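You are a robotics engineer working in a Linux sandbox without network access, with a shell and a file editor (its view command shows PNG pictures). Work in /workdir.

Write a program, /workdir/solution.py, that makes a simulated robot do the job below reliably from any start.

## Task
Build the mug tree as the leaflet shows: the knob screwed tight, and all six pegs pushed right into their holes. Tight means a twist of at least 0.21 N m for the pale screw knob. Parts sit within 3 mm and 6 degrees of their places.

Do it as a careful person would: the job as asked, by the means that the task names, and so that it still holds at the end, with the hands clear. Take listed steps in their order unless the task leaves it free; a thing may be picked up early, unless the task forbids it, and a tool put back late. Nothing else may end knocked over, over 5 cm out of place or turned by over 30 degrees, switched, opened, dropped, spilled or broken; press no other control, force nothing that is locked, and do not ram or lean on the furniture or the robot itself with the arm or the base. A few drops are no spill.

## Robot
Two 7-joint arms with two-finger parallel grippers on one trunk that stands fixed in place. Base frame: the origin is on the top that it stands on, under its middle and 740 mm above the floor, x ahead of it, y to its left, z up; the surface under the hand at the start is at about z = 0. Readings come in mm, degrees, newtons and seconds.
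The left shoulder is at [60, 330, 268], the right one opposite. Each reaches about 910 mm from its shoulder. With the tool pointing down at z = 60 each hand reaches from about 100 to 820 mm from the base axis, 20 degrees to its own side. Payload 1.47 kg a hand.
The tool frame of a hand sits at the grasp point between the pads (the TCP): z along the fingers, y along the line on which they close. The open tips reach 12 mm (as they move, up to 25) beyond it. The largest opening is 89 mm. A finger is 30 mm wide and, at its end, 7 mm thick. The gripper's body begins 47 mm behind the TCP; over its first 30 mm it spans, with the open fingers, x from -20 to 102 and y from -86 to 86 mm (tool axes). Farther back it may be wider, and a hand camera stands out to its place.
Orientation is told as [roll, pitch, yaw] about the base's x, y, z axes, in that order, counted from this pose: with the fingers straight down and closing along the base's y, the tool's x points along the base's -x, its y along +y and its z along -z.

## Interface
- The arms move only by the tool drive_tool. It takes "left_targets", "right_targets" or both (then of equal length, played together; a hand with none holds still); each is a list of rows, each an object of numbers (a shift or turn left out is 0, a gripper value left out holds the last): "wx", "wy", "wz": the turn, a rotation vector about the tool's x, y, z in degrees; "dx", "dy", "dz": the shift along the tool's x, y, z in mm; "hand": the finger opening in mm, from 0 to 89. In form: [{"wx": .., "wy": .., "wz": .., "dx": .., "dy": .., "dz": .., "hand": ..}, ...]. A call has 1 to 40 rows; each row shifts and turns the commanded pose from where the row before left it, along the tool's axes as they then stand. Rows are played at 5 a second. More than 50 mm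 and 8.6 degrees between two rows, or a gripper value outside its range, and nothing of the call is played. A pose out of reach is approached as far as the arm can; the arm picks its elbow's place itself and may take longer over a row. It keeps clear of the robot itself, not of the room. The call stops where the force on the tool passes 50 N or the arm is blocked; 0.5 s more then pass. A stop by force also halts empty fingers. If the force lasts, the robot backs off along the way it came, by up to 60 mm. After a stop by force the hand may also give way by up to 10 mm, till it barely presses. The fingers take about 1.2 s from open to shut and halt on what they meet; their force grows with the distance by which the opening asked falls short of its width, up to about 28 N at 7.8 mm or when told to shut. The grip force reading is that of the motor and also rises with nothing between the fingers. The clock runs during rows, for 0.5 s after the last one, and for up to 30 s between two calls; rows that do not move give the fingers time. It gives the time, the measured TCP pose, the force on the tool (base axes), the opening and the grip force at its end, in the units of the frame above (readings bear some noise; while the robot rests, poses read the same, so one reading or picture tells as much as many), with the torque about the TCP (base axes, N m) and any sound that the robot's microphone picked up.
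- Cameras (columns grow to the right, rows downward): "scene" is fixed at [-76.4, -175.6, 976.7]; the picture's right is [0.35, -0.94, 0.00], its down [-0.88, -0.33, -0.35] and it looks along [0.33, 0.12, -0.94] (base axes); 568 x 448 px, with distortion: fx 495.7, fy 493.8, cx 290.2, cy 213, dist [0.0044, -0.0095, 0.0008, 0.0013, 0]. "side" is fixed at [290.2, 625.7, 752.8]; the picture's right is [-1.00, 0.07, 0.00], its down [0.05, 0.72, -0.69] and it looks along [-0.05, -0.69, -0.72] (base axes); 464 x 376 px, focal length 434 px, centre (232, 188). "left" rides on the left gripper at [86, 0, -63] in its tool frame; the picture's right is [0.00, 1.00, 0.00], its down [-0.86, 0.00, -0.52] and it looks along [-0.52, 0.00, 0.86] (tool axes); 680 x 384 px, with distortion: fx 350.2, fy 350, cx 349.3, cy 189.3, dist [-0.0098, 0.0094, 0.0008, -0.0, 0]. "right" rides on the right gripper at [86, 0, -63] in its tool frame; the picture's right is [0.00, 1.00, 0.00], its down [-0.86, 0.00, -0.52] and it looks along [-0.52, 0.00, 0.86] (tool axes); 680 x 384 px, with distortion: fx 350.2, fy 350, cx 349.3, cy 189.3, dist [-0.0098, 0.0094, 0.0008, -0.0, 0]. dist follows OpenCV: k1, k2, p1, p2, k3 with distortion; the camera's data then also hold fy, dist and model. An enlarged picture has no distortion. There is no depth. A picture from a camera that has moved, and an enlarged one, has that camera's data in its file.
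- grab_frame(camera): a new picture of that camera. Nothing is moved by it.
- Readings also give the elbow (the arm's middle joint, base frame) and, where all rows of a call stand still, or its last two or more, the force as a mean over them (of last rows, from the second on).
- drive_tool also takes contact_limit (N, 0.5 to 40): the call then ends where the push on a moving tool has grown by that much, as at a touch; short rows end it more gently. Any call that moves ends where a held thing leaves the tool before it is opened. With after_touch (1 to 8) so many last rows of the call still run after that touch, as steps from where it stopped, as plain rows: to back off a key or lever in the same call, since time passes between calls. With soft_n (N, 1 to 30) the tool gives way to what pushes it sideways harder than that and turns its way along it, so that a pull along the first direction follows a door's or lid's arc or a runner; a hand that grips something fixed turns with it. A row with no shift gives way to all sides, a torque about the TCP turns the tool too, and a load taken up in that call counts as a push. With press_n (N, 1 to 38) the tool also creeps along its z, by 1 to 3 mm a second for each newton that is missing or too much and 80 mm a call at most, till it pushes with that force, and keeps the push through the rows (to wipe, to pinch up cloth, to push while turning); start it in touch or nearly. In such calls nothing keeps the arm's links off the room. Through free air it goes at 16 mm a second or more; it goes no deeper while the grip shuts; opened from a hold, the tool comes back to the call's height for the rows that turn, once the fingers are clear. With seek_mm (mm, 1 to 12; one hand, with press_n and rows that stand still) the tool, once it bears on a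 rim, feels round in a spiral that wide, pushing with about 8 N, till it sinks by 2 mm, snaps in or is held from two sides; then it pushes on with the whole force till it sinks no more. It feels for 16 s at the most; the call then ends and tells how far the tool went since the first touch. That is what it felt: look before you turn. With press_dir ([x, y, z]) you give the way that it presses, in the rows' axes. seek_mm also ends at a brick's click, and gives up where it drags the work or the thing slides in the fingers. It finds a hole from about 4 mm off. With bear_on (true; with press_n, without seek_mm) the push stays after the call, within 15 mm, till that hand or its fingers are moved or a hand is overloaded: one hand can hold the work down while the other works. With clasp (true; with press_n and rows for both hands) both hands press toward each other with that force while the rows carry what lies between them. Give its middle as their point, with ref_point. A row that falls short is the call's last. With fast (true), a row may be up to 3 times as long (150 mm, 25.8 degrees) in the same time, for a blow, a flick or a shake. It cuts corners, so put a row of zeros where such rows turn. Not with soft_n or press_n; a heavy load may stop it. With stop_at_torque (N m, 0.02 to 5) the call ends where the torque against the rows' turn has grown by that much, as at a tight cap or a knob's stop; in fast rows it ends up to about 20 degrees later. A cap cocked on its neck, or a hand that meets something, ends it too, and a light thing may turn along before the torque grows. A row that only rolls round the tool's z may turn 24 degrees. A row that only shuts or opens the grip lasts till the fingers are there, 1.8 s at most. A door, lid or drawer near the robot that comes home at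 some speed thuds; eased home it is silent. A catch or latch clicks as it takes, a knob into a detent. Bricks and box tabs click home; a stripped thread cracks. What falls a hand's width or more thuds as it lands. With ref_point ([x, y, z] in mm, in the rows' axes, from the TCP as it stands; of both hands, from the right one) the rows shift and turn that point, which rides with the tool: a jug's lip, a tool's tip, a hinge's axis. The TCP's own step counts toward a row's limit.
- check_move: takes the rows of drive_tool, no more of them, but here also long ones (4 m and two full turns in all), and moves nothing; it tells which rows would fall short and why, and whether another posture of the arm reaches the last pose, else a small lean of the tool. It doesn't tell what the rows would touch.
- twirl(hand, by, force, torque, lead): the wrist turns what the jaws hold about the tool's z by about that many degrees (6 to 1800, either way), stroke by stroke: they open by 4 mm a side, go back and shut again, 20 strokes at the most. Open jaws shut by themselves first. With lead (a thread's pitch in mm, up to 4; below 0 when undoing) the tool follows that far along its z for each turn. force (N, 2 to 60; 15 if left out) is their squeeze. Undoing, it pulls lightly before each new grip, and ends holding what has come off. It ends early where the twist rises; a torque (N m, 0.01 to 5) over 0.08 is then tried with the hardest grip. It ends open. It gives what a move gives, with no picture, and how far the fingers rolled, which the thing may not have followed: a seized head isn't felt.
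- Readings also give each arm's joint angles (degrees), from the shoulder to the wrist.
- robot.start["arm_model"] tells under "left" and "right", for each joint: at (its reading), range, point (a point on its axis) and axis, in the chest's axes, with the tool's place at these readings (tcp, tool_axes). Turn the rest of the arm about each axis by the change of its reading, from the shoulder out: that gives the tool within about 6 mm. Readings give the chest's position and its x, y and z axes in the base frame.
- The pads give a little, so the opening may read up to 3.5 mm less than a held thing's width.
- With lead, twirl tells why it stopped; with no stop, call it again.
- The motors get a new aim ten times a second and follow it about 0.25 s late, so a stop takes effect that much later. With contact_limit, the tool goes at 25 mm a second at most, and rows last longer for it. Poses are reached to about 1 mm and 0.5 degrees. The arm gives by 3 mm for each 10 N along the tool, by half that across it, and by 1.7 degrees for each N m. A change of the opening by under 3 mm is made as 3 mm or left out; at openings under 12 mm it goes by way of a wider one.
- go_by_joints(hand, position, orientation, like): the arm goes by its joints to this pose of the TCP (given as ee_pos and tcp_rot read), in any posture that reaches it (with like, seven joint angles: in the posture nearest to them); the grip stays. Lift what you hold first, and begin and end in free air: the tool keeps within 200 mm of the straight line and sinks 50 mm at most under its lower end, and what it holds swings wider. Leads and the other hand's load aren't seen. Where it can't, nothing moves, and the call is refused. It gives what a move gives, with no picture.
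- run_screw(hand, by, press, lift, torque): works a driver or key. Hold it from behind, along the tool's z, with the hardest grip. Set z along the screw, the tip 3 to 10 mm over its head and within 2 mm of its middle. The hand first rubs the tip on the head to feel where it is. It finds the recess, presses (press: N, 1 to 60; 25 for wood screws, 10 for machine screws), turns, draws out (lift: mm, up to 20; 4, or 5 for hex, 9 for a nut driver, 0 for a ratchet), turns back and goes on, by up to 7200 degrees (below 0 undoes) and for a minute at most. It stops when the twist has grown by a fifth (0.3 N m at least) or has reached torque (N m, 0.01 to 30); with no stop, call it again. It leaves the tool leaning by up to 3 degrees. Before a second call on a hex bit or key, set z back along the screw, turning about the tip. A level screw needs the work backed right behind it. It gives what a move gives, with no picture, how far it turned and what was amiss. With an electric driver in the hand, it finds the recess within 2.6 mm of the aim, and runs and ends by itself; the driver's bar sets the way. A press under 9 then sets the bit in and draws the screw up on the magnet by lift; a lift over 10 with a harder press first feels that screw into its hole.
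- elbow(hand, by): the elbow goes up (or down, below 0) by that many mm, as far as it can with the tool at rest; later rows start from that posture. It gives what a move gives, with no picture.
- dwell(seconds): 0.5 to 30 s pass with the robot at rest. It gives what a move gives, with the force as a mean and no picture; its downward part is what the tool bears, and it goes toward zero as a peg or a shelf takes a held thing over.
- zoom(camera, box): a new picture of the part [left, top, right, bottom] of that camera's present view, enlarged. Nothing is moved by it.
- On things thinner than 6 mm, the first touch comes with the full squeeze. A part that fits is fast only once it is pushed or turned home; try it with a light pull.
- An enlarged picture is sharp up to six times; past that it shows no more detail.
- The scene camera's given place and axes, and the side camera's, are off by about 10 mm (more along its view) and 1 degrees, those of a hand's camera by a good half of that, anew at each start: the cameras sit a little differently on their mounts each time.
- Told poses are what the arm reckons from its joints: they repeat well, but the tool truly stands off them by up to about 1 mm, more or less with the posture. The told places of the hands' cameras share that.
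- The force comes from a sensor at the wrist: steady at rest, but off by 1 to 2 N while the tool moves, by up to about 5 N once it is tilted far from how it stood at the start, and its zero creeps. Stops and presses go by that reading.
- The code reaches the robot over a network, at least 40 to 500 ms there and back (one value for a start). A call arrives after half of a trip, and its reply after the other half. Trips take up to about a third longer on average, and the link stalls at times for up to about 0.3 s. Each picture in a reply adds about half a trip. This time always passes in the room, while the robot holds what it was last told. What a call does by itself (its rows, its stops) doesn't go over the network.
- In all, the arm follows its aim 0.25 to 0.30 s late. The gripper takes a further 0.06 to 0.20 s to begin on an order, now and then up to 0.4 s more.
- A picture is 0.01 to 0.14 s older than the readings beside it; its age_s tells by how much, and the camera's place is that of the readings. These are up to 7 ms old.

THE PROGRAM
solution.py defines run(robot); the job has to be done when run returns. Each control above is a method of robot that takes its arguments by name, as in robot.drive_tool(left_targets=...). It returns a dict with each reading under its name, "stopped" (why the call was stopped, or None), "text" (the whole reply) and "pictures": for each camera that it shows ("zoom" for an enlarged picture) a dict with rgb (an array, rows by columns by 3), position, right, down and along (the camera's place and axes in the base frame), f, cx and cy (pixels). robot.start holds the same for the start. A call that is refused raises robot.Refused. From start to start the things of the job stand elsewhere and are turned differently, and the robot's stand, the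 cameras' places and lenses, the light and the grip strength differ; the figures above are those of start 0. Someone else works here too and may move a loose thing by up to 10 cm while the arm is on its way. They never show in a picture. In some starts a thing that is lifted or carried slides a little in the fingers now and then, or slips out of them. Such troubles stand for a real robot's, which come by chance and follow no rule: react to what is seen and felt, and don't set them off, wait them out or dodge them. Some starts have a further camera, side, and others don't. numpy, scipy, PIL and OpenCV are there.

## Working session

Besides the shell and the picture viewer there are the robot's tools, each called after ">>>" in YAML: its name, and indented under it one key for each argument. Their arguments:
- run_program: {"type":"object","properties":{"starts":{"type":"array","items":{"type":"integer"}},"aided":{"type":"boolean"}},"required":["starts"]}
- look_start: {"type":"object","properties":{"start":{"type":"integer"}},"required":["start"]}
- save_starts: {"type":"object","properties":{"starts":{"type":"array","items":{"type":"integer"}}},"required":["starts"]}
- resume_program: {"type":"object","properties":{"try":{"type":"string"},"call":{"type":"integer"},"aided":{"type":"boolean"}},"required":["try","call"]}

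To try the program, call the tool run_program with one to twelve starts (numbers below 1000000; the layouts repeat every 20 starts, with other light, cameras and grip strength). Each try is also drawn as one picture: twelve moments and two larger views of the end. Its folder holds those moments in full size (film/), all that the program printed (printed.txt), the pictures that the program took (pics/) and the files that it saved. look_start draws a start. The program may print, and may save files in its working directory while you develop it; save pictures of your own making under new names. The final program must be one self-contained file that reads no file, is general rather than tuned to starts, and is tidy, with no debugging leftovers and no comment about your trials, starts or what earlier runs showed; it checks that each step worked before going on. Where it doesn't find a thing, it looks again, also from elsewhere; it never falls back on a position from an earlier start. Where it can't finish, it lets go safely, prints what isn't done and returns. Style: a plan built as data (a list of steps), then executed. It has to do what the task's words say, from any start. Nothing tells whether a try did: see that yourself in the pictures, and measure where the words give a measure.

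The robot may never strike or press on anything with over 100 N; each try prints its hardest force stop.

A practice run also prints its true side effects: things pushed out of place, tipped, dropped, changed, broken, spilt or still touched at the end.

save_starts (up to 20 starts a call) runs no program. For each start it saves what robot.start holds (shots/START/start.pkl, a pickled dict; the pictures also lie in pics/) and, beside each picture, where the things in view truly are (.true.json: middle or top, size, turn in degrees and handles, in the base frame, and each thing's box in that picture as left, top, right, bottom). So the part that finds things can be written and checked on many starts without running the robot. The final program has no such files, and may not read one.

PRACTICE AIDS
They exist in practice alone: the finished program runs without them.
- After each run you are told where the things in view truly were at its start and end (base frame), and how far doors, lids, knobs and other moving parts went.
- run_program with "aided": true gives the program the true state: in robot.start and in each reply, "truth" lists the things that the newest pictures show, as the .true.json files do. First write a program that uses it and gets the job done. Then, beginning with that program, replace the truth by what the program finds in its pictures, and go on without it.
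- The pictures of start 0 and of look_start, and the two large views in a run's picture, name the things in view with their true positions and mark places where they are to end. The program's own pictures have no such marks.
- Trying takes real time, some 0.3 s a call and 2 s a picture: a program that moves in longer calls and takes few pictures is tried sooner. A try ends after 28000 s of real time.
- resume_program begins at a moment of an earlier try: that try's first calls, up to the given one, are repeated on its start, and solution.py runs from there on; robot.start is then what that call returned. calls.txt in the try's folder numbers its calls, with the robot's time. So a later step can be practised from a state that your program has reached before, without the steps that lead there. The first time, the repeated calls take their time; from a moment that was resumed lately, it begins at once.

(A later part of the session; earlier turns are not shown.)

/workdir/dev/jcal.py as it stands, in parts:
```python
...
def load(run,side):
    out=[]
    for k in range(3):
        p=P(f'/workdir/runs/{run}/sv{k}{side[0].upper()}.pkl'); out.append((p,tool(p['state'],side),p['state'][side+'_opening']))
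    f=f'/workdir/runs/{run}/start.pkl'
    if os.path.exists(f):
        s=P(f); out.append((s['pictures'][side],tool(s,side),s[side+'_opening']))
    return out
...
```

>>> run_program:
  starts: [1,2,3,12]
  aided: true

```text
start 1: the program crashed; ended at 282 s after 177 calls; force stops 0; side effects: tree foot is still touched; picture: runs/016_start1/film.png
truly, at the start (base frame, mm): mug tree foot middle [354.0, -30.0, 141.0], turned 1.0 degrees; pale peg hub middle [143.0, 4.0, 25.0], turned 130.0 degrees; dark mug peg middle [405.0, -249.0, 56.0], turned 53.0 degrees; dark mug peg middle [376.0, -287.0, 56.0], turned 53.0 degrees; dark mug peg middle [347.0, -325.0, 56.0], turned 53.0 degrees; pale peg hub middle [390.0, 203.0, 25.0], turned -22.0 degrees; dark mug peg middle [443.0, -278.0, 56.0], turned 53.0 degrees; dark mug peg middle [414.0, -316.0, 56.0], turned 53.0 degrees; dark mug peg middle [385.0, -354.0, 56.0], turned 53.0 degrees; long red spacer middle [450.0, 296.0, 26.0], turned -23.0 degrees; short red collar middle [322.0, 92.0, 10.0], turned -135.0 degrees; pale screw knob middle [402.0, -168.0, 24.0], turned 110.0 degrees; peg block middle [395.0, -301.0, 14.0], turned -127.0 degrees; mug tree leaflet middle [659.0, 162.0, 133.0], turned -82.0 degrees
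truly, at the end (base frame, mm): mug tree foot middle [355.0, -30.0, 140.0], turned 1.0 degrees; pale peg hub middle [355.0, -29.0, 123.0], turned 100.0 degrees; dark mug peg middle [405.0, -249.0, 56.0], turned 53.0 degrees; dark mug peg middle [376.0, -287.0, 56.0], turned 53.0 degrees; dark mug peg middle [347.0, -325.0, 56.0], turned 53.0 degrees; pale peg hub middle [355.0, -29.0, 225.0], turned 40.0 degrees; dark mug peg middle [443.0, -278.0, 56.0], turned 53.0 degrees; dark mug peg middle [414.0, -316.0, 56.0], turned 53.0 degrees; dark mug peg middle [385.0, -354.0, 56.0], turned 53.0 degrees; long red spacer middle [355.0, -29.0, 174.0], turned -23.0 degrees; short red collar middle [355.0, -29.0, 260.0], turned -134.0 degrees; pale screw knob middle [355.0, -30.0, 300.0], turned -76.0 degrees; mug tree leaflet middle [659.0, 162.0, 133.0], turned -82.0 degrees; peg block middle [395.0, -301.0, 14.0], turned -127.0 degrees
[29, 78, 122, 182, 222, 269, 282] real 953 cpu 20
Traceback (most recent call last):
  File "solution.py", line 2092, in run
    try: _run(robot)
         ~~~~^^^^^^^
  File "solution.py", line 2025, in run
    if not carry_out(builder, *step):
           ~~~~~~~~~^^^^^^^^^^^^^^^^
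  File "solution.py", line 2082, in spy_carry
    try: return _carry(b, name, *a)
                ~~~~~~^^^^^^^^^^^^^
  File "solution.py", line 2014, in carry_out
    action(builder, *arguments)
    ~~~~~~^^^^^^^^^^^^^^^^^^^^^
  File "solution.py", line 1822, in tighten_knob
    self.press_foot(self.rig.other(arm))
    ~~~~~~~~~~~~~~~^^^^^^^^^^^^^^^^^^^^^
  File "solution.py", line 1802, in press_foot
    arm.bear_down(FOOT_FORCE)
    ~~~~~~~~~~~~~^^^^^^^^^^^^
  File "solution.py", line 358, in bear_down
    self.drive([{"dz": 0.0}] * 2, press_n=force, press_dir=(-self.pose[2, :3]).tolist(), bear_on=True)
    ~~~~~~~~~~^^^^^^^^^^^^^^^^^^^^^^^^^^^^^^^^^^^^^^^^^^^^^^^^^^^^^^^^^^^^^^^^^^^^^^^^^^^^^^^^^^^^^^^^
  File "solution.py", line 300, in drive
    reply = self.rig.call("drive_tool", **{f"{self.side}_targets": rows}, **options)
  File "solution.py", line 2051, in spy_call
    o = {x: (np.round(y, 2).tolist()) for x, y in k.items() if 'targets' not in x and x != 'hand'}
             ~~~~~~~~^^^^^^
numpy._core._exceptions._UFuncOutputCastingError: Cannot cast ufunc 'multiply' output from dtype('float64') to dtype('bool') with casting rule 'same_kind'

start 2: the program crashed; ended at 314 s after 160 calls; force stops 0; side effects: tree foot is still touched; picture: runs/016_start2/film.png
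truly, at the start (base frame, mm): mug tree foot middle [176.0, 29.0, 141.0], turned -25.0 degrees; pale peg hub middle [317.0, 204.0, 25.0], turned -143.0 degrees; dark mug peg middle [324.0, -182.0, 56.0], turned 101.0 degrees; dark mug peg middle [333.0, -230.0, 56.0], turned 101.0 degrees; dark mug peg middle [343.0, -277.0, 56.0], turned 101.0 degrees; pale peg hub middle [227.0, 305.0, 25.0], turned -142.0 degrees; dark mug peg middle [371.0, -173.0, 56.0], turned 101.0 degrees; dark mug peg middle [380.0, -220.0, 56.0], turned 101.0 degrees; dark mug peg middle [390.0, -267.0, 56.0], turned 101.0 degrees; long red spacer middle [239.0, 224.0, 26.0], turned 171.0 degrees; short red collar middle [428.0, 68.0, 10.0], turned -94.0 degrees; pale screw knob middle [454.0, -6.0, 24.0], turned 111.0 degrees; peg block middle [357.0, -225.0, 14.0], turned -79.0 degrees; mug tree leaflet middle [540.0, 342.0, 133.0], turned -74.0 degrees; round mallet middle [645.0, -490.0, 120.0], turned 90.0 degrees
truly, at the end (base frame, mm): mug tree foot middle [177.0, 26.0, 140.0], turned -27.0 degrees; pale peg hub middle [177.0, 26.0, 123.0], turned -86.0 degrees; dark mug peg middle [324.0, -182.0, 56.0], turned 101.0 degrees; dark mug peg middle [333.0, -230.0, 56.0], turned 101.0 degrees; dark mug peg middle [343.0, -277.0, 56.0], turned 101.0 degrees; pale peg hub middle [177.0, 26.0, 225.0], turned -147.0 degrees; dark mug peg middle [371.0, -173.0, 56.0], turned 101.0 degrees; dark mug peg middle [380.0, -220.0, 56.0], turned 101.0 degrees; dark mug peg middle [390.0, -267.0, 56.0], turned 101.0 degrees; long red spacer middle [177.0, 26.0, 174.0], turned 130.0 degrees; short red collar middle [177.0, 26.0, 260.0], turned -56.0 degrees; pale screw knob middle [177.0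, 26.0, 300.0], turned 42.0 degrees; peg block middle [357.0, -225.0, 14.0], turned -79.0 degrees; mug tree leaflet middle [540.0, 342.0, 133.0], turned -74.0 degrees
[36, 90, 136, 188, 239, 298, 314] real 974 cpu 21
Traceback (most recent call last):
  File "solution.py", line 2092, in run
    try: _run(robot)
         ~~~~^^^^^^^
  File "solution.py", line 2025, in run
    if not carry_out(builder, *step):
           ~~~~~~~~~^^^^^^^^^^^^^^^^
  File "solution.py", line 2082, in spy_carry
    try: return _carry(b, name, *a)
                ~~~~~~^^^^^^^^^^^^^
  File "solution.py", line 2014, in carry_out
    action(builder, *arguments)
    ~~~~~~^^^^^^^^^^^^^^^^^^^^^
  File "solution.py", line 1822, in tighten_knob
    self.press_foot(self.rig.other(arm))
    ~~~~~~~~~~~~~~~^^^^^^^^^^^^^^^^^^^^^
  File "solution.py", line 1802, in press_foot
    arm.bear_down(FOOT_FORCE)
    ~~~~~~~~~~~~~^^^^^^^^^^^^
  File "solution.py", line 358, in bear_down
    self.drive([{"dz": 0.0}] * 2, press_n=force, press_dir=(-self.pose[2, :3]).tolist(), bear_on=True)
    ~~~~~~~~~~^^^^^^^^^^^^^^^^^^^^^^^^^^^^^^^^^^^^^^^^^^^^^^^^^^^^^^^^^^^^^^^^^^^^^^^^^^^^^^^^^^^^^^^^
  File "solution.py", line 300, in drive
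    reply = self.rig.call("drive_tool", **{f"{self.side}_targets": rows}, **options)
  File "solution.py", line 2051, in spy_call
    o = {x: (np.round(y, 2).tolist()) for x, y in k.items() if 'targets' not in x and x != 'hand'}
             ~~~~~~~~^^^^^^
numpy._core._exceptions._UFuncOutputCastingError: Cannot cast ufunc 'multiply' output from dtype('float64') to dtype('bool') with casting rule 'same_kind'

start 3: the program ran to its end; ended at 48 s after 36 calls; force stops 0; side effects: none; picture: runs/016_start3/film.png
truly, at the start (base frame, mm): mug tree foot middle [314.0, -1.0, 141.0], turned -102.0 degrees; pale peg hub middle [229.0, -208.0, 25.0], turned 150.0 degrees; dark mug peg middle [324.0, -198.0, 56.0], turned 91.0 degrees; dark mug peg middle [325.0, -246.0, 56.0], turned 91.0 degrees; dark mug peg middle [325.0, -294.0, 56.0], turned 91.0 degrees; pale peg hub middle [294.0, 298.0, 25.0], turned -164.0 degrees; dark mug peg middle [372.0, -198.0, 56.0], turned 91.0 degrees; dark mug peg middle [373.0, -246.0, 56.0], turned 91.0 degrees; dark mug peg middle [373.0, -294.0, 56.0], turned 91.0 degrees; long red spacer middle [225.0, 214.0, 26.0], turned -94.0 degrees; short red collar middle [172.0, 82.0, 10.0], turned -119.0 degrees; pale screw knob middle [504.0, -40.0, 24.0], turned 78.0 degrees; mug tree leaflet middle [541.0, 279.0, 133.0], turned -91.0 degrees; round mallet middle [595.0, -540.0, 120.0], turned 90.0 degrees; peg block middle [349.0, -246.0, 14.0], turned -89.0 degrees
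truly, at the end (base frame, mm): mug tree foot middle [314.0, -1.0, 141.0], turned -102.0 degrees; pale peg hub middle [229.0, -208.0, 25.0], turned 150.0 degrees; dark mug peg middle [324.0, -198.0, 56.0], turned 91.0 degrees; dark mug peg middle [325.0, -246.0, 56.0], turned 91.0 degrees; dark mug peg middle [325.0, -294.0, 56.0], turned 91.0 degrees; pale peg hub middle [294.0, 298.0, 25.0], turned -164.0 degrees; dark mug peg middle [372.0, -198.0, 56.0], turned 91.0 degrees; dark mug peg middle [373.0, -246.0, 56.0], turned 91.0 degrees; dark mug peg middle [373.0, -294.0, 56.0], turned 91.0 degrees; long red spacer middle [225.0, 214.0, 26.0], turned -94.0 degrees; short red collar middle [172.0, 82.0, 10.0], turned -119.0 degrees; pale screw knob middle [504.0, -40.0, 24.0], turned 78.0 degrees; mug tree leaflet middle [541.0, 279.0, 133.0], turned -91.0 degrees; peg block middle [349.0, -246.0, 14.0], turned -89.0 degrees
lower hub onto the rod: the left arm finds no way
lower hub onto the rod: the left arm finds no way
lower hub onto the rod: the left arm finds no way
lower hub onto the rod: the left arm finds no way
lower hub onto the rod: the left arm finds no way
lower hub onto the rod: the left arm finds no way
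Not done: lower hub onto the rod; long spacer onto the rod; upper hub onto the rod, its holes between the lower ones; short collar onto the rod; knob onto its thread; knob tight; lower peg 1; lower peg 2; lower peg 3; upper peg 1; upper peg 2; upper peg 3
[27, 35, 35] real 161 cpu 19

start 12: the program crashed; ended at 249 s after 167 calls; force stops 0; side effects: tree foot is still touched; picture: runs/016_start12/film.png
truly, at the start (base frame, mm): mug tree foot middle [201.0, 0.0, 141.0], turned 114.0 degrees; pale peg hub middle [269.0, 179.0, 25.0], turned 79.0 degrees; dark mug peg middle [335.0, -270.0, 56.0], turned 94.0 degrees; dark mug peg middle [338.0, -318.0, 56.0], turned 94.0 degrees; dark mug peg middle [342.0, -366.0, 56.0], turned 94.0 degrees; pale peg hub middle [418.0, 62.0, 25.0], turned 3.0 degrees; dark mug peg middle [383.0, -267.0, 56.0], turned 94.0 degrees; dark mug peg middle [386.0, -315.0, 56.0], turned 94.0 degrees; dark mug peg middle [390.0, -363.0, 56.0], turned 94.0 degrees; long red spacer middle [194.0, 227.0, 26.0], turned 99.0 degrees; short red collar middle [435.0, -59.0, 10.0], turned -59.0 degrees; pale screw knob middle [359.0, -91.0, 24.0], turned 80.0 degrees; peg block middle [362.0, -316.0, 14.0], turned -86.0 degrees; mug tree leaflet middle [649.0, 123.0, 133.0], turned -81.0 degrees
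truly, at the end (base frame, mm): mug tree foot middle [201.0, 0.0, 140.0], turned 114.0 degrees; pale peg hub middle [201.0, 1.0, 123.0], turned 120.0 degrees; dark mug peg middle [335.0, -270.0, 56.0], turned 94.0 degrees; dark mug peg middle [338.0, -318.0, 56.0], turned 94.0 degrees; dark mug peg middle [342.0, -366.0, 56.0], turned 94.0 degrees; pale peg hub middle [201.0, 1.0, 225.0], turned -61.0 degrees; dark mug peg middle [383.0, -267.0, 56.0], turned 94.0 degrees; dark mug peg middle [386.0, -315.0, 56.0], turned 94.0 degrees; dark mug peg middle [390.0, -363.0, 56.0], turned 94.0 degrees; long red spacer middle [201.0, 1.0, 174.0], turned 159.0 degrees; short red collar middle [201.0, 1.0, 260.0], turned -20.0 degrees; pale screw knob middle [201.0, 0.0, 300.0], turned -168.0 degrees; peg block middle [362.0, -316.0, 14.0], turned -86.0 degrees; mug tree leaflet middle [649.0, 123.0, 133.0], turned -81.0 degrees
[28, 72, 112, 157, 195, 237, 249] real 869 cpu 22
Traceback (most recent call last):
  File "solution.py", line 2092, in run
    try: _run(robot)
         ~~~~^^^^^^^
  File "solution.py", line 2025, in run
    if not carry_out(builder, *step):
           ~~~~~~~~~^^^^^^^^^^^^^^^^
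  File "solution.py", line 2082, in spy_carry
    try: return _carry(b, name, *a)
                ~~~~~~^^^^^^^^^^^^^
  File "solution.py", line 2014, in carry_out
    action(builder, *arguments)
    ~~~~~~^^^^^^^^^^^^^^^^^^^^^
  File "solution.py", line 1822, in tighten_knob
    self.press_foot(self.rig.other(arm))
    ~~~~~~~~~~~~~~~^^^^^^^^^^^^^^^^^^^^^
  File "solution.py", line 1802, in press_foot
    arm.bear_down(FOOT_FORCE)
    ~~~~~~~~~~~~~^^^^^^^^^^^^
  File "solution.py", line 358, in bear_down
    self.drive([{"dz": 0.0}] * 2, press_n=force, press_dir=(-self.pose[2, :3]).tolist(), bear_on=True)
    ~~~~~~~~~~^^^^^^^^^^^^^^^^^^^^^^^^^^^^^^^^^^^^^^^^^^^^^^^^^^^^^^^^^^^^^^^^^^^^^^^^^^^^^^^^^^^^^^^^
  File "solution.py", line 300, in drive
    reply = self.rig.call("drive_tool", **{f"{self.side}_targets": rows}, **options)
  File "solution.py", line 2051, in spy_call
    o = {x: (np.round(y, 2).tolist()) for x, y in k.items() if 'targets' not in x and x != 'hand'}
             ~~~~~~~~^^^^^^
numpy._core._exceptions._UFuncOutputCastingError: Cannot cast ufunc 'multiply' output from dtype('float64') to dtype('bool') with casting rule 'same_kind'
```

```bash
cd /workdir && python3 - <<'E'
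s=open('dev/spy.py').read()
s=s.replace("o = {x: (np.round(y, 2).tolist()) for","o = {x: (y if isinstance(y, (bool, str)) else np.round(y, 2).tolist()) for")
open('dev/spy.py','w').write(s)
E
cut -c1-330 runs/016_start3/log.txt | tail -32; cat runs/016_start3/calls.txt | tail -22 | cut -c1-200
```

```text
   0.0 ===== find the parts
   3.9 r views_from_above>park>travel n13  p[ 319.4 -430.1  410.2] F[ 0.   0.1 -0.5] tw0.00 o88.8 J[-50 -38  17 118  10  99  55]  
   9.4 l survey>views_from_above>travel n23  p[ 400.1  230.5  410.6] F[ 0.  -1.6  0. ] tw0.00 o20.1 J[ 12 -35   3 122   2  77  -1]  
   9.4 PIC 1 left survey>views_from_above>look [('foot',314,-1,141,-102,0)]
  12.8 l survey>views_from_above>travel n11  p[ 309.7  129.9  409.8] F[ 0.2 -1.8  0.6] tw0.00 o55.2 J[ 38 -36  -6 122   9  86 -57]  
  12.8 PIC 2 left survey>views_from_above>look [('foot',314,-1,141,-102,0)]
  15.4 l survey>views_from_above>travel n7  p[ 309.3  350.7  410.6] F[ 0.3 -1.6  0.4] tw0.00 o88.8 J[ 30 -47 -26 121  -4 100 -80]  
  15.4 PIC 3 left survey>views_from_above>look [('foot',314,-1,141,-102,0)]
  15.4 MOUNT [-0.7 -5.1 -7.2] [ 0.3 -0.2 -0.1] 0.79
  17.7 l views_from_above>park>travel n4  p[ 319.8  430.6  410.4] F[ 0.1  0.3  0.3] tw0.01 o88.8 J[ 28 -43 -27 117 -19 102 -86]  
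  21.6 r survey>views_from_above>travel n15  p[ 399.3 -229.9  410.5] F[ 0.1  0.2 -0.4] tw-0.01 o20.1 J[-14 -38  20 122  15  80 -13]  
  21.6 PIC 4 right survey>views_from_above>look [('foot',314,-1,141,-102,0)]
  24.8 r survey>views_from_above>travel n11  p[ 310.1 -129.9  410.7] F[-0.2 -0.2 -0.1] tw-0.00 o55.2 J[ 12 -36  11 121  20  89 -68]  
  24.8 PIC 5 right survey>views_from_above>look [('foot',314,-1,141,-102,0)]
  27.4 r survey>views_from_above>travel n7  p[ 309.8 -349.7  410.3] F[ 0.1  0.3 -0.7] tw0.00 o88.8 J[  5 -40 -14 121   6 100 -95]  
  27.4 PIC 6 right survey>views_from_above>look [('foot',314,-1,141,-102,0)]
  27.4 MOUNT [-2.7 -0.1 15.8] [ 0.3  0.4 -0.2] 0.64
  27.4    fit#0 place_foot>find_foot>settle v[1, 2, 3, 4, 5, 6] ['foot'] d[-2.5 -3.   0. ] r[ 0.  0.  0.] -> [313.5  -0.    0. ] yaw0.0 ag0.78 n307
  27.4 STOCK foot [313.5  -0. ] [('peg', 324, -198, 56, 0), ('peg', 324, -247, 56, 0), ('peg', 324, -294, 56, 0), ('peg', 372, -197, 56, 0), ('spacer', 225, 215, 26, 0), ('peg', 372, -294, 56, 0), ('knob', 502, -40, 24, 0), ('hub', 294, 300, 25, -46), ('collar', 170, 83, 10, 0), ('peg', 372, -245, 56, 0), ('hub', 228, -208, 25, 
  27.4 ===== lower hub onto the rod
  34.9 r go>park>travel n4  p[ 319.1 -430.   410.2] F[ 0.   0.3 -0.1] tw-0.00 o88.8 J[   3  -37  -14  118   -8   98 -100]  
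  34.9 !!!!! NoWay the left arm finds no way
  34.9 !!!!! NoWay the left arm finds no way
  34.9 !!!!! NoWay the left arm finds no way
  34.9 !!!!! NoWay the left arm finds no way
  34.9 !!!!! NoWay the left arm finds no way
  34.9 !!!!! NoWay the left arm finds no way
  34.9 ===== hands clear
15 21.6 s drive_tool
16 21.7 s grab_frame
17 21.9 s check_move
18 24.8 s drive_tool
19 25.0 s grab_frame
20 25.2 s check_move
21 27.4 s drive_tool
22 27.6 s grab_frame
23 33.4 s check_move
24 34.9 s drive_tool
25 35.1 s check_move
26 35.2 s check_move
27 37.6 s check_move
28 37.7 s check_move
29 40.2 s check_move
30 40.3 s check_move
31 42.7 s check_move
32 42.8 s check_move
33 45.2 s check_move
34 45.3 s check_move
35 47.8 s check_move
36 47.9 s check_move
```

```bash
cd /workdir && sed -n '/===== upper hub/,$p' runs/016_start1/log.txt | cut -c1-260
```

```text
 122.3 ===== upper hub onto the rod, its holes between the lower ones
 125.7 l take>go>travel n6  p[ 434.1  245.9  112. ] F[-0.1  0.5  0.2] tw0.01 o82.0 J[ 14  13 -15 123  28  74  28]  
 125.7 PIC 17 left fetch>take>look [('foot',355,-30,141,1,0),('hub',355,-30,123,100,0),('spacer',355,-30,174,-23,0)]
 125.7    fit#16 take>confirm>settle v[17] ['hub'] d[-0.9 -0.5  0. ] r[ 0.  0.  0.] -> [ 389.9  203.     0. ] yaw-20.0 ag1.00 n126
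 127.7 l take>steer>move n3  p[ 417.9  231.3   86.1] F[-0.3  0.7  0. ] tw0.00 o82.0 J[ 15  13 -14 128  30  69  28]  
 130.5 l take>steer>move n3 {'contact_limit': 5} p[ 398.1  210.5   43.4] F[-0.3  0.7  0. ] tw0.01 o82.0 J[ 17  16 -12 132  34  61  26]  
 131.9 l take>steer>move n3 {'contact_limit': 5} p[ 393.1  206.7   35.5] F[-0.3  1.1 -0.1] tw0.00 o82.0 J[ 17  17 -11 133  35  60  25]  
 131.9 PIC 18 left fetch>take>look [('foot',355,-30,141,1,0),('hub',355,-30,123,100,0),('spacer',355,-30,174,-23,0)]
 131.9    fit#17 take>confirm>settle v[18] ['hub'] d[-0.9 -0.5  0. ] r[ 0.  0.  0.] -> [ 389.   202.4    0. ] yaw-20.0 ag0.99 n84
 134.5 l fetch>take>set_fingers n1  p[ 393.5  206.8   35.4] F[-0.1  1.   0.1] tw0.00 o57.6 J[ 17  17 -11 133  35  60  25]  
 136.2 l fetch>take>move n5  p[ 393.   207.    66.1] F[-0.4  0.7 -1. ] tw-0.01 o57.6 J[ 17  12 -12 133  32  63  28]  
 137.6 l fetch>take>move n3  p[ 393.2  206.8  125.5] F[-0.4  0.7 -1.1] tw-0.00 o57.6 J[ 16   4 -12 132  28  71  33]  
 140.7 l thread>go>travel n10  p[390.  -14.  341.9] F[-0.6  0.4 -0.6] tw0.01 o57.6 J[ 25 -21  12 130  36  47 122]  
 140.7 PIC 19 left stack>thread>look [('foot',355,-30,141,1,0),('hub',355,-30,123,100,0),('hub',391,-19,331,38,0),('spacer',355,-30,174,-23,0)]
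 142.8 l stack>thread>move n4  p[313.1 -34.1 340.8] F[-0.6  0.5 -0.8] tw0.00 o57.6 J[ 28 -31  18 138  38  46 130]  
 142.8 PIC 20 left stack>thread>look [('foot',355,-30,141,1,0),('hub',355,-30,123,100,0),('hub',314,-39,331,38,0),('spacer',355,-30,174,-23,0)]
 142.8    fit#18 stack>thread>measure_load v[19, 20] ['hub'] d[ 0.3  0.  -0.3] r[ 0.   0.1 -0. ] -> [15.6 -0.  32.2] yaw69.2 ag1.00 n90
 142.8    fit#19 stack>thread>measure_load v[19, 20] ['hub'] d[ 0.4  0.  -0.1] r[ 0.1  0.9 -0. ] -> [16.  -0.  32.2] yaw69.3 ag0.99 n110
 142.8    fit#20 stack>thread>measure_holes v[20] ['hub'] d[ 0.  -0.1 -0.1] r[-1.3  0.  -1.9] -> [15.7 -0.1 32.1] yaw71.5 ag1.00 n47
 142.8    fit#21 stack>thread>measure_tree v[19, 20] ['rod', 'spacer'] d[ 0.8  0.6  0.2] r[ 0.  0.  0.] -> [354.8 -30.2   0.2] yaw0.0 ag0.88 n258
 144.7 l thread>steer>move n3  p[353.5 -24.1 338.5] F[-0.7  0.  -0.5] tw-0.00 o57.6 J[ 25 -27  18 136  36  44 130]  
 145.7 l thread>steer>move n1  p[352.5 -25.4 327.4] F[-0.6  0.3 -0.5] tw0.00 o57.6 J[ 25 -26  18 137  37  43 128]  
 146.7 l thread>steer>move n1  p[353.9 -24.3 320.6] F[-0.6  0.3 -0.5] tw0.01 o57.6 J[ 25 -26  17 138  38  42 127]  
 148.4 l thread>sink>move n5 {'contact_limit': 8} p[353.3 -25.4 305.5] F[-0.1  0.2 -0.8] tw0.01 o57.6 J[ 26 -25  18 139  39  39 126]  
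 152.7 l thread>sink>move n9 {'contact_limit': 8} p[353.8 -25.2 235.5] F[-0.8  0.5  0.8] tw0.01 o57.6 J[ 29 -19  18 146  48  27 118] STOP stopped in row 9 (left hand): the force on the tool changed by as much as was asked; the c 
 154.3 l stack>release>set_fingers n1  p[353.8 -25.2 235.4] F[-0.6  0.4  0.1] tw0.01 o82.0 J[ 29 -19  18 146  48  27 118]  
 156.2 l stack>move n6  p[ 321.7   75.2  260.4] F[-0.7  0.5  0. ] tw0.01 o82.0 J[ 25 -43  10 158  42  44 115]  
 156.2 PIC 21 left stack>look [('foot',355,-30,141,1,0),('hub',355,-30,123,100,0),('hub',355,-30,225,41,0),('spacer',355,-30,174,-23,0)]
 156.2    fit#22 stack v[21] ['hub'] d[ 0.3 -0.7  0.1] r[ 0.  0.  0.] -> [355.1 -30.9 200.1] yaw39.5 ag1.00 n127
 156.2    fit#23 stack>measure_hub v[21] ['hub'] d[ 0.3 -0.7  0.1] r[ 0.  0.  0.] -> [355.1 -30.9 200.1] yaw39.5 ag0.99 n132
 156.2    fit#24 stack>measure_hub>measure_holes v[21] ['hub'] d[ 0. -0. -0.] r[ 0.   0.  -3.1] -> [355.1 -30.9 200.1] yaw40.3 ag0.97 n178
 156.2 PIC 22 left stack>stagger_hubs>look [('foot',355,-30,141,1,0),('hub',355,-30,123,100,0),('hub',355,-30,225,41,0),('spacer',355,-30,174,-23,0)]
 156.2    fit#25 stack>stagger_hubs>measure_hub v[22] ['hub'] d[ 0.3 -0.4 -0.2] r[ 0.  0.  0.] -> [355.1 -30.6  97.8] yaw-20.4 ag0.99 n106
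 156.2    fit#26 stagger_hubs>measure_hub>measure_holes v[22] ['hub'] d[ 0. -0. -0.] r[ 0.   0.  -1.8] -> [355.1 -30.6  97.8] yaw-17.3 ag0.87 n129
 156.2 PIC 23 left stack>stagger_hubs>look [('foot',355,-30,141,1,0),('hub',355,-30,123,100,0),('hub',355,-30,225,41,0),('spacer',355,-30,174,-23,0)]
 156.2    fit#27 stack>stagger_hubs>measure_hub v[23] ['hub'] d[ 0.3 -0.7 -0.1] r[ 0.  0.  0.] -> [355.1 -30.9 199.9] yaw40.3 ag0.98 n131
 156.2    fit#28 stagger_hubs>measure_hub>measure_holes v[23] ['hub'] d[ 0.   0.1 -0. ] r[ 0.   0.  -2.9] -> [355.1 -30.8 199.9] yaw40.4 ag0.95 n178
 159.2 l stagger_hubs>steer>move n4  p[351.5 -17.5 247.4] F[-0.4  0.4  0. ] tw-0.00 o82.0 J[ 27 -22  19 146  46  31 118]  
 160.5 l stagger_hubs>steer>move n1 {'contact_limit': 5} p[353.2 -24.5 235.4] F[-0.4  0.5  0. ] tw0.00 o82.0 J[ 28 -20  20 146  48  28 117]  
 162.8 l stack>stagger_hubs>set_fingers n1  p[353.4 -24.5 235.2] F[-0.4  0.1  0.2] tw0.00 o57.6 J[ 27 -20  20 146  48  28 118]  
 166.0 l stack>stagger_hubs n12  p[353.2 -24.6 236.2] F[-0.7  0.4 -0.6] tw0.00 o57.6 J[ 27 -20  21 146  47  27 121]  
 167.6 l stagger_hubs>release>set_fingers n1  p[353.2 -24.6 236.2] F[-0.5  0.5  0.1] tw0.00 o82.0 J[ 27 -20  21 146  47  27 121]  
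 169.6 l stack>stagger_hubs>move n6  p[ 318.7   74.5  260.8] F[-0.5  0.2  0.2] tw-0.00 o82.0 J[ 25 -44  11 158  42  43 119]  
 169.6 PIC 24 left stack>stagger_hubs>look [('foot',355,-30,141,1,0),('hub',355,-30,123,100,0),('hub',355,-30,225,43,0),('spacer',355,-30,174,-23,0)]
 169.6    fit#29 stack>stagger_hubs>measure_hub v[24] ['hub'] d[ 0.7 -0.4  0. ] r[ 0.  0.  0.] -> [355.5 -30.5  98. ] yaw-17.3 ag1.00 n104
 169.6    fit#30 stagger_hubs>measure_hub>measure_holes v[24] ['hub'] d[ 0.  -0.1 -0.1] r[ 0.  0.  1.] -> [355.5 -30.6  97.9] yaw-20.3 ag0.98 n132
 169.6 PIC 25 left stack>stagger_hubs>look [('foot',355,-30,141,1,0),('hub',355,-30,123,100,0),('hub',355,-30,225,43,0),('spacer',355,-30,174,-23,0)]
 169.6    fit#31 stack>stagger_hubs>measure_hub v[25] ['hub'] d[ 0.5 -0.8 -0.1] r[ 0.  0.  0.] -> [355.3 -31.  199.9] yaw42.7 ag0.98 n129
 169.6    fit#32 stagger_hubs>measure_hub>measure_holes v[25] ['hub'] d[ 0.  0. -0.] r[ 0.   0.  -3.1] -> [355.3 -30.9 199.9] yaw42.6 ag0.96 n177
 171.9 l stagger_hubs>steer>move n4  p[350.9 -18.  247.4] F[-0.6  0.4  0.1] tw0.00 o82.0 J[ 27 -23  20 146  45  30 122]  
 173.3 l stagger_hubs>steer>move n1 {'contact_limit': 5} p[352.9 -25.1 234.6] F[-0.6  0.4  0.2] tw0.01 o82.0 J[ 27 -20  21 146  47  27 120]  
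 175.4 l stack>stagger_hubs>set_fingers n1  p[353.1 -24.6 235. ] F[-0.3  0.1  0.3] tw0.00 o57.6 J[ 28 -20  20 146  48  27 120]  
 178.6 l stack>stagger_hubs n12  p[353.2 -24.6 235.2] F[-0.3  0.2 -0.4] tw-0.01 o57.6 J[ 28 -20  19 145  48  29 116]  
 180.2 l stagger_hubs>release>set_fingers n1  p[353.1 -24.7 236.1] F[-0.6  0.5  0.2] tw-0.01 o82.0 J[ 28 -20  19 145  48  29 116]  
 182.2 l stack>stagger_hubs>move n6  p[ 323.9   76.2  261.2] F[-0.9  0.4  0.2] tw-0.01 o82.0 J[ 24 -42  10 157  43  45 113]  
 182.2 PIC 26 left stack>stagger_hubs>look [('foot',355,-30,141,1,0),('hub',355,-30,123,100,0),('hub',355,-30,225,40,0),('spacer',355,-30,174,-23,0)]
 182.2    fit#33 stack>stagger_hubs>measure_hub v[26] ['hub'] d[ 0.1 -0.5  0. ] r[ 0.  0.  0.] -> [354.9 -30.7  98. ] yaw-20.3 ag0.99 n105
 182.2    fit#34 stagger_hubs>measure_hub>measure_holes v[26] ['hub'] d[ 0.  -0.  -0.1] r[ 0.   0.  -3.8] -> [354.9 -30.7  98. ] yaw-20.1 ag0.95 n129
 182.2 PIC 27 left stack>stagger_hubs>look [('foot',355,-30,141,1,0),('hub',355,-30,123,100,0),('hub',355,-30,225,40,0),('spacer',355,-30,174,-23,0)]
 182.2    fit#35 stack>stagger_hubs>measure_hub v[27] ['hub'] d[-0.1 -0.5  0.2] r[ 0.  0.  0.] -> [354.6 -30.7 200.2] yaw39.7 ag0.98 n128
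 182.2    fit#36 stagger_hubs>measure_hub>measure_holes v[27] ['hub'] d[ 0.   0.1 -0. ] r[ 0.   0.  -2.5] -> [354.7 -30.6 200.2] yaw39.2 ag0.96 n177
 182.2 ===== short collar onto the rod
 187.1 l take>go>travel n7  p[ 321.3   92.5  121.1] F[ 0.1  0.4  0.5] tw-0.00 o60.1 J[ 15 -14  28 150   9  44 125]  
 187.1 PIC 28 left fetch>take>look [('foot',355,-30,141,1,0),('hub',355,-30,123,100,0),('hub',355,-30,225,40,0),('spacer',355,-30,174,-23,0)]
 187.1    fit#37 take>confirm>settle v[28] ['collar'] d[-0.3 -0.4  0. ] r[ 0.  0.  0.] -> [ 321.7   91.8    0. ] yaw0.0 ag0.96 n109
 188.9 l take>steer>move n3  p[ 321.7   92.2   87.7] F[ 0.1  0.1  0.1] tw-0.00 o60.1 J[ 14  -9  29 151   7  37 127]  
 191.8 l take>steer>move n3 {'contact_limit': 5} p[ 321.5   91.9   35.8] F[ 0.  0.  0.] tw-0.01 o60.1 J[ 13   2  29 153  -2  26 134]  
 193.1 l take>steer>move n3 {'contact_limit': 5} p[ 321.5   91.7   26.4] F[ 0.1  0.1  0. ] tw0.01 o60.1 J[ 13   4  28 153  -5  24 136]  
 193.1 PIC 29 left fetch>take>look [('foot',355,-30,141,1,0),('hub',355,-30,123,100,0),('hub',355,-30,225,40,0),('spacer',355,-30,174,-23,0)]
 193.1    fit#38 take>confirm>settle v[29] ['collar'] d[-0.4  0.3  0. ] r[ 0.  0.  0.] -> [ 321.3   92.2    0. ] yaw0.0 ag0.87 n124
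 195.1 l fetch>take>set_fingers n1  p[ 322.    91.7   26.2] F[ 0.   0.1  0.4] tw-0.00 o36.0 J[ 13   4  28 153  -6  23 137]  
 196.9 l fetch>take>move n5  p[ 321.7   92.1   55.9] F[ 0.2  0.2 -0.3] tw0.00 o36.0 J[ 13  -2  29 153   2  29 131]  
 198.3 l fetch>take>move n3  p[ 321.5   91.2  115.8] F[ 0.1  0.1 -0.2] tw0.00 o36.0 J[ 15 -13  28 150   9  42 126]  
 201.7 l thread>go>travel n11  p[394.1 -30.8 332.4] F[ 0.   0.2 -0.2] tw0.00 o36.0 J[ 15   3  33  97  -2  80 139]  
 201.7 PIC 30 left stack>thread>look [('foot',355,-30,141,1,0),('hub',355,-30,123,100,0),('hub',355,-30,225,40,0),('spacer',355,-30,174,-23,0),('collar',394,-30,316,-135,0)]
 203.7 l stack>thread>move n4  p[313.8 -31.2 331.2] F[ 0.   0.1  0. ] tw-0.01 o36.0 J[ 17  -9  34 108   5  80 141]  
 203.7 PIC 31 left stack>thread>look [('foot',355,-30,141,1,0),('hub',355,-30,123,100,0),('hub',355,-30,225,40,0),('spacer',355,-30,174,-23,0),('collar',314,-30,315,-135,0)]
 203.7    fit#39 stack>thread>measure_load v[30, 31] ['collar'] d[ 0.9 -0.  -0.8] r[-0. -0. -0.] -> [ 1.4 -0.1 25.4] yaw90.3 ag0.98 n178
 203.7    fit#40 stack>thread>measure_load v[30, 31] ['collar'] d[ 0.5 -0.  -0.5] r[-0.1 -1.5 -0. ] -> [ 0.7 -0.1 25.7] yaw90.3 ag0.95 n180
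 203.7    fit#41 stack>thread>measure_tree v[30, 31] ['rod', 'hub'] d[-0.4  0.1 -0.1] r[ 0.  0.  0.] -> [354.4 -30.1  -0.1] yaw0.0 ag0.95 n339
 205.6 l thread>steer>move n3  p[354.6 -31.4 328.5] F[ 0.   0.1 -0.4] tw0.01 o36.0 J[ 16  -3  34 104   2  79 140]  
 206.5 l thread>steer>move n1  p[353.8 -31.8 317.4] F[ 0.1  0.  -0.1] tw-0.00 o36.0 J[ 16  -3  34 105   2  77 140]  
 207.5 l thread>steer>move n1  p[354.8 -31.3 310.9] F[ 0.1  0.  -0.3] tw0.00 o36.0 J[ 16  -3  34 106   2  76 140]  
 209.2 l thread>sink>move n5 {'contact_limit': 8} p[355.1 -31.  305.1] F[-0.4  1.2  0.3] tw0.01 o36.0 J[ 16  -3  34 107   2  75 140] STOP stopped in row 5 (left hand): the force on the tool changed by as much as was asked; the c 
 210.2 l stack>thread>move n1  p[354.8 -31.  312.9] F[ 0.2  0.  -0.5] tw0.00 o36.0 J[ 16  -3  34 106   2  77 140]  
 211.2 l thread>steer>move n1  p[354.  -33.4 310.5] F[ 0.3  0.3 -0.3] tw0.00 o36.0 J[ 16  -3  34 106   2  76 140]  
 212.9 l thread>sink>move n5 {'contact_limit': 8} p[354.7 -34.  307.4] F[ 0.2  0.1 -0.1] tw0.01 o36.0 J[ 16  -3  34 106   1  76 140] STOP stopped in row 5 (left hand): the force on the tool changed by as much as was asked; the c 
 213.8 l stack>thread>move n1  p[354.2 -33.1 315.4] F[ 0.2  0.1 -0.4] tw0.00 o36.0 J[ 16  -3  34 105   2  77 140]  
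 214.8 l thread>steer>move n1  p[354.9 -29.8 310.7] F[ 0.   0.1 -0.4] tw0.01 o36.0 J[ 16  -3  34 107   2  76 140]  
 216.6 l thread>sink>move n5 {'contact_limit': 8} p[354.7 -30.4 295.5] F[ 0.1  0.1 -0.2] tw0.01 o36.0 J[ 16  -3  34 109   2  74 140]  
 218.3 l thread>sink>move n3 {'contact_limit': 8} p[354.7 -30.4 276.4] F[-0.2 -0.3  6.6] tw-0.01 o36.0 J[ 16  -3  34 112   1  71 140]  
 220.3 l stack>release>set_fingers n1  p[354.7 -30.4 276.4] F[ 0.1  0.3 -0.1] tw-0.01 o59.5 J[ 16  -3  34 111   1  71 140]  
 222.3 l stack>move n6  p[354.8 -29.5 362.1] F[ 0.3  0.3 -0.4] tw0.00 o59.5 J[ 16  -3  34  97   1  85 140]  
 222.3 PIC 32 left stack>look [('foot',355,-30,141,1,0),('hub',355,-30,123,100,0),('hub',355,-30,225,40,0),('spacer',355,-30,174,-23,0),('collar',355,-30,260,-135,0)]
 222.3    fit#42 stack v[32] ['collar'] d[ 0.4  1.3  2.5] r[ 0.  0.  0.] -> [354.8 -28.8 252.5] yaw-0.0 ag0.93 n94
 222.3 ===== knob onto its thread
 227.6 l go>park>travel n13  p[ 318.9  429.7  409.1] F[-0.1  0.5 -0.4] tw0.01 o59.5 J[  0 -37 -13 118  -8  98  34]  
 230.8 r take>go>travel n11  p[ 401.2 -167.6  130.1] F[-0.2  0.1  0. ] tw0.01 o54.9 J[ 32  -9  -6 144  -2  45 -48]  
 230.8 PIC 33 right fetch>take>look [('foot',355,-30,141,1,0),('hub',355,-30,123,100,0),('hub',355,-30,225,40,0),('spacer',355,-30,174,-23,0),('collar',355,-30,260,-135,0)]
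 230.8    fit#43 take>confirm>settle v[33] ['knob'] d[-1.  -0.7  0. ] r[ 0.  0.  0.] -> [ 401.9 -168.3    0. ] yaw0.0 ag0.92 n91
 232.6 r take>steer>move n3  p[ 402.4 -168.6   96.9] F[-0.2  0.1  0.1] tw0.01 o54.9 J[ 32  -5  -7 146   0  38 -50]  
 235.4 r take>steer>move n3 {'contact_limit': 5} p[ 401.9 -167.9   45.1] F[ 0.1  0.3  0.1] tw0.02 o54.9 J[ 32   4  -6 148   0  28 -50]  
 236.6 r take>steer>move n2 {'contact_limit': 5} p[ 402.1 -168.8   34.8] F[ 0.4  0.2  0.1] tw0.01 o54.9 J[ 32   6  -6 148   1  26 -50]  
 236.6 PIC 34 right fetch>take>look [('foot',355,-30,141,1,0),('hub',355,-30,123,100,0),('hub',355,-30,225,40,0),('spacer',355,-30,174,-23,0),('collar',355,-30,260,-135,0)]
 236.6    fit#44 take>confirm>settle v[34] ['knob'] d[ 0.8 -0.3  0. ] r[ 0.  0.  0.] -> [ 402.7 -168.6    0. ] yaw0.0 ag0.95 n110
 238.6 r fetch>take>set_fingers n1  p[ 401.8 -168.3   35. ] F[ 0.2  0.4  0. ] tw0.01 o30.8 J[ 32   6  -6 148   1  26 -50]  
 240.4 r fetch>take>move n5  p[ 402.2 -168.2   65.9] F[ 0.1  0.  -0.1] tw-0.00 o30.8 J[ 32   0  -6 147   0  33 -50]  
 241.8 r fetch>take>move n3  p[ 401.4 -168.2  125.3] F[ 0.2  0.3 -0.1] tw-0.00 o30.8 J[ 31  -8  -6 144  -1  44 -49]  
 246.8 r thread>go>travel n19  p[ 356.3    9.9  341.6] F[-0.1  0.1 -0.2] tw0.01 o30.8 J[  50   -6   -1  104    0   81 -126]  
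 246.8 PIC 35 right start_knob>thread>look [('foot',355,-30,141,1,0),('hub',355,-30,123,100,0),('hub',355,-30,225,40,0),('spacer',355,-30,174,-23,0),('collar',355,-30,260,-135,0),('knob',356,10,330,-150,0)]
 248.9 r start_knob>thread>move n4  p[348.7 -70.6 341.3] F[ 0.3  0.2 -0.1] tw0.01 o30.8 J[  47  -18   -4  116   -1   81 -132]  
 248.9 PIC 36 right start_knob>thread>look [('foot',355,-30,141,1,0),('hub',355,-30,123,100,0),('hub',355,-30,225,40,0),('spacer',355,-30,174,-23,0),('collar',355,-30,260,-135,0),('knob',348,-70,330,-149,0)]
 248.9    fit#45 start_knob>thread>measure_load v[35, 36] ['knob'] d[ 1.   0.  -0.9] r[-0.2  0.   0. ] -> [  1.    0.   34.1] yaw75.0 ag1.00 n144
 248.9    fit#46 start_knob>thread>measure_load v[35, 36] ['knob'] d[ 0.8  0.  -0.8] r[-0.4  0.5  0. ] -> [  1.    0.1  34.2] yaw75.0 ag0.99 n144
 248.9    fit#47 start_knob>thread>measure_tree v[35, 36] ['rod', 'collar'] d[-0.   0.5  0.9] r[ 0.  0.  0.] -> [354.4 -29.6   0.9] yaw0.0 ag1.00 n232
 250.8 r thread>steer>move n3  p[355.7 -29.3 336.5] F[-0.1  0.5 -0.2] tw0.02 o30.8 J[  48  -11   -2  111    0   80 -129]  
 251.8 r thread>steer>move n1  p[354.9 -29.6 326.5] F[ 0.   0.1  0. ] tw0.00 o30.8 J[  48  -11   -2  113   -1   79 -129]  
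 252.8 r thread>steer>move n1  p[355.  -29.5 319.7] F[ 0.   0.2 -0.1] tw0.01 o30.8 J[  48  -12   -2  114    0   77 -129]  
 254.4 r thread>sink>move n4 {'contact_limit': 8} p[355.  -29.5 312.6] F[-1.3 -1.4  5.4] tw0.00 o30.8 J[  48  -11   -2  115    0   76 -129]  
 262.6 r start_knob n37  p[354.9 -28.3 311.4] F[-2.3 -2.1  7.1] tw0.04 o30.8 J[ 23 -12  20 116   4  76 155]  
 263.9 r start_knob>move n3  p[354.8 -28.6 311.3] F[-0.4  1.1 -1.9] tw0.00 o30.8 J[ 23 -12  20 115   4  76 155]  
 265.3 r start_knob>rest n3  p[354.9 -28.7 311.3] F[-0.5  0.3 -2.7] tw-0.01 o30.8 J[ 23 -12  20 115   4  76 155]  
 266.5 r start_knob>move n2  p[354.9 -28.6 311.3] F[-1.8 -0.9  3.1] tw-0.03 o30.8 J[ 23 -12  20 115   4  76 155]  
 267.9 r start_knob>rest n3  p[354.9 -28.6 311.3] F[-1.8 -1.   3.1] tw-0.02 o30.8 J[ 23 -12  20 115   4  76 155]  
 269.2 r start_knob>release>set_fingers n1  p[354.8 -28.7 309.4] F[ 0.   0.3  0.1] tw0.01 o55.2 J[ 23 -12  20 116   4  76 155]  
 269.2 ===== knob tight
 269.2 PIC 37 right tighten_knob>over_knob>look [('foot',355,-29,141,1,0),('hub',355,-29,123,100,0),('hub',355,-29,225,40,0),('spacer',355,-29,174,-23,0),('collar',355,-29,260,-134,0),('knob',355,-29,300,-76,0)]
 269.2    fit#48 tighten_knob>over_knob>measure_tree v[37] ['hub', 'collar', 'knob'] d[-0.1  0.8 -1.4] r[ 0.  0.  0.] -> [354.2 -28.8 198.6] yaw39.2 ag0.90 n268
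 270.6 r tighten_knob>steer>move n1  p[354.  -29.  313.6] F[ 0.1  0.2  0.2] tw-0.00 o55.2 J[ 23 -12  20 115   4  77 154]  
 275.2 l press_foot>go>travel n13  p[ 378.7   65.   111.7] F[-0.4  0.9  0.1] tw-0.01 o59.5 J[ 18  -1   8 143  54  44  59]  
 278.7 l press_foot>steer>move n3 {'contact_limit': 5} p[ 369.4   25.6   56. ] F[-0.4  0.8 -0.1] tw-0.01 o59.5 J[  22   10   12  141   65   34   52]  
 280.3 l press_foot>steer>move n5 {'contact_limit': 4} p[ 369.7   25.5   46.9] F[-0.1  0.7  0.3] tw-0.01 o59.5 J[  22   12   13  141   66   33   50] STOP stopped in row 4 (left hand): the force on the tool changed by as much as was asked; the c 
```

```bash
cd /workdir && grep -E "^==|foot|knob|leaflet|collar|hub|spacer|block" dev/summ.txt | awk '/^==/{printf "\n%s: ",$2; next} {match($0,/\[[^]]*\]/); p=substr($0,RSTART,RLENGTH); gsub(/\.0/,"",p); n=$0; sub(/ \[.*/,"",n); split(n,a," "); k=a[length(a)]; rest=$0; sub(/^[^]]*\][^]]*\] /,"",rest); split(rest,b," "); printf "%s%s%s ",k,p,(k=="knob"&&b[2]>0?"L"b[1]:(k=="leaflet"?b[1]:""))}' | sed 's/, /,/g'; echo; python3 - <<'E'
import pickle,numpy as np
s=pickle.load(open('/workdir/shots/0/start.pkl','rb'))
for side in ('left','right'):
    m=s['arm_model'][side]; print(side,np.array(m['range']).tolist())
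print(s['text'][:600] if 'text' in s else s.keys())
E
```

```text
0: spacer[286,244,26] foot[268,-29,141] leaflet[531,143,133]-91.0 hub[50,147,25] hub[356,112,25] knob[414,-169,16]L-115.0 block[208,-229,14] collar[116,-91,10] 
1: spacer[450,296,26] foot[354,-30,141] leaflet[659,162,133]-82.0 hub[143,4,25] hub[390,203,25] knob[402,-168,24] block[395,-301,14] collar[322,92,10] 
2: spacer[239,224,26] foot[176,29,141] leaflet[540,342,133]-74.0 hub[227,305,25] hub[317,204,25] knob[454,-6,24] block[357,-225,14] collar[428,68,10] 
3: spacer[225,214,26] foot[314,-1,141] leaflet[541,279,133]-91.0 hub[229,-208,25] hub[294,298,25] knob[504,-40,24] block[349,-246,14] collar[172,82,10] 
4: spacer[465,9,26] foot[228,128,141] hub[383,124,25] hub[491,200,25] knob[364,-32,16]L96.0 block[223,-66,14] collar[309,259,10] 
5: spacer[386,193,26] foot[291,52,141] leaflet[638,365,133]-83.0 hub[352,277,25] hub[438,333,25] knob[451,30,16]L142.0 block[344,-201,14] collar[209,413,10] 
6: spacer[403,220,26] foot[363,-111,141] leaflet[629,169,133]-78.0 hub[141,-89,25] hub[213,-194,25] knob[380,-307,16]L97.0 collar[507,-204,10] 
7: spacer[451,220,26] foot[334,281,141] leaflet[599,540,133]-85.0 hub[176,325,25] hub[237,510,25] knob[423,158,24] collar[331,473,10] 
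8: spacer[448,186,26] foot[383,57,141] leaflet[629,404,133]-86.0 hub[187,-24,25] hub[291,262,25] knob[459,-79,16]L177.0 block[329,-184,14] collar[367,332,10] 
9: spacer[292,281,26] foot[205,-25,141] leaflet[618,318,133]-72.0 hub[114,122,25] hub[246,149,25] knob[429,-113,16]L-90.0 block[231,-250,14] collar[387,125,10] 
10: spacer[262,240,26] foot[355,28,141] leaflet[669,300,133]-78.0 hub[176,153,25] hub[257,364,25] knob[529,19,16]L-64.0 block[432,-199,14] collar[427,260,10] 
11: spacer[420,-75,26] foot[194,76,141] leaflet[498,240,133]-87.0 hub[262,265,25] hub[288,379,25] knob[259,-96,24] block[232,-219,14] collar[-28,241,10] 
12: spacer[194,227,26] foot[201,0,141] leaflet[649,123,133]-81.0 hub[269,179,25] hub[418,62,25] knob[359,-91,24] block[362,-316,14] collar[435,-59,10] 
13: spacer[563,194,26] foot[300,174,141] leaflet[782,112,133]-123.0 hub[519,335,25] hub[603,269,25] knob[405,-8,24] block[192,-84,14] collar[422,468,10] 
14: spacer[382,29,26] foot[162,155,141] leaflet[686,100,133]-138.0 hub[276,430,25] hub[490,260,25] knob[340,-133,16]L-4.0 collar[342,-32,10] 
15: spacer[237,214,26] foot[357,8,141] leaflet[642,235,133]-83.0 hub[194,-1,25] hub[408,190,25] knob[543,-69,24] block[262,-175,14] collar[288,299,10] 
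16: spacer[212,172,26] foot[363,91,141] leaflet[648,377,133]-86.0 hub[184,52,25] hub[392,324,25] knob[443,-64,24] block[250,-176,14] collar[299,302,10] 
17: spacer[208,263,26] foot[284,-99,141] leaflet[624,137,133]-72.0 hub[195,73,25] hub[348,92,25] knob[444,-148,16]L23.0 block[393,-327,14] collar[267,28,10] 
18: spacer[116,159,26] foot[281,105,141] leaflet[555,305,133]-84.0 hub[122,4,25] hub[258,386,25] knob[467,32,24] block[297,-113,14] collar[361,225,10] 
19: spacer[176,179,26] foot[232,-38,141] leaflet[645,201,133]-82.0 hub[317,231,25] hub[428,-4,25] knob[402,-222,24] block[292,-240,14] collar[428,264,10] 
left [[-175.0, 175.0], [-116.0, 118.0], [-175.0, 175.0], [-3.0, 181.0], [-175.0, 175.0], [-95.0, 178.0], [-175.0, 175.0]]
right [[-175.0, 175.0], [-116.0, 118.0], [-175.0, 175.0], [-3.0, 181.0], [-175.0, 175.0], [-95.0, 178.0], [-175.0, 175.0]]
clock: 0.0
left_ee_pos: [383.5, 82.1, 333.4]
left_tcp_rot: [0.0, -0.1, 0.1]
left_contact_force: [0.0, 0.0, 0.0]
left_ft_torque: [0.0, 0.0, 0.0]
left_opening: 88.8
left_gripper_force: 0.0
left_joint angles: [42.1, -13.9, -4.0, 114.1, -1.0, 79.7, -141.5]
left_elbow: [48.0, 346.0, 565.1]
right_ee_pos: [373.1, -273.6, 309.6]
right_tcp_rot: [0.1, -0.1, 0.0]
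right_contact_force: [0.0, 0.0, 0.0]
right_ft_torque: [0.0, 0.0, 0.0]
right_opening: 88.8
right_gripper_force: 0.0
right_joint angles: [71.1, -47.6, -41.3, 130.6, -29.2, 88.9, -139.0]
right_elbow: [31.0, -521.1, 495.0]
chest position: [0.1, -0.0
```

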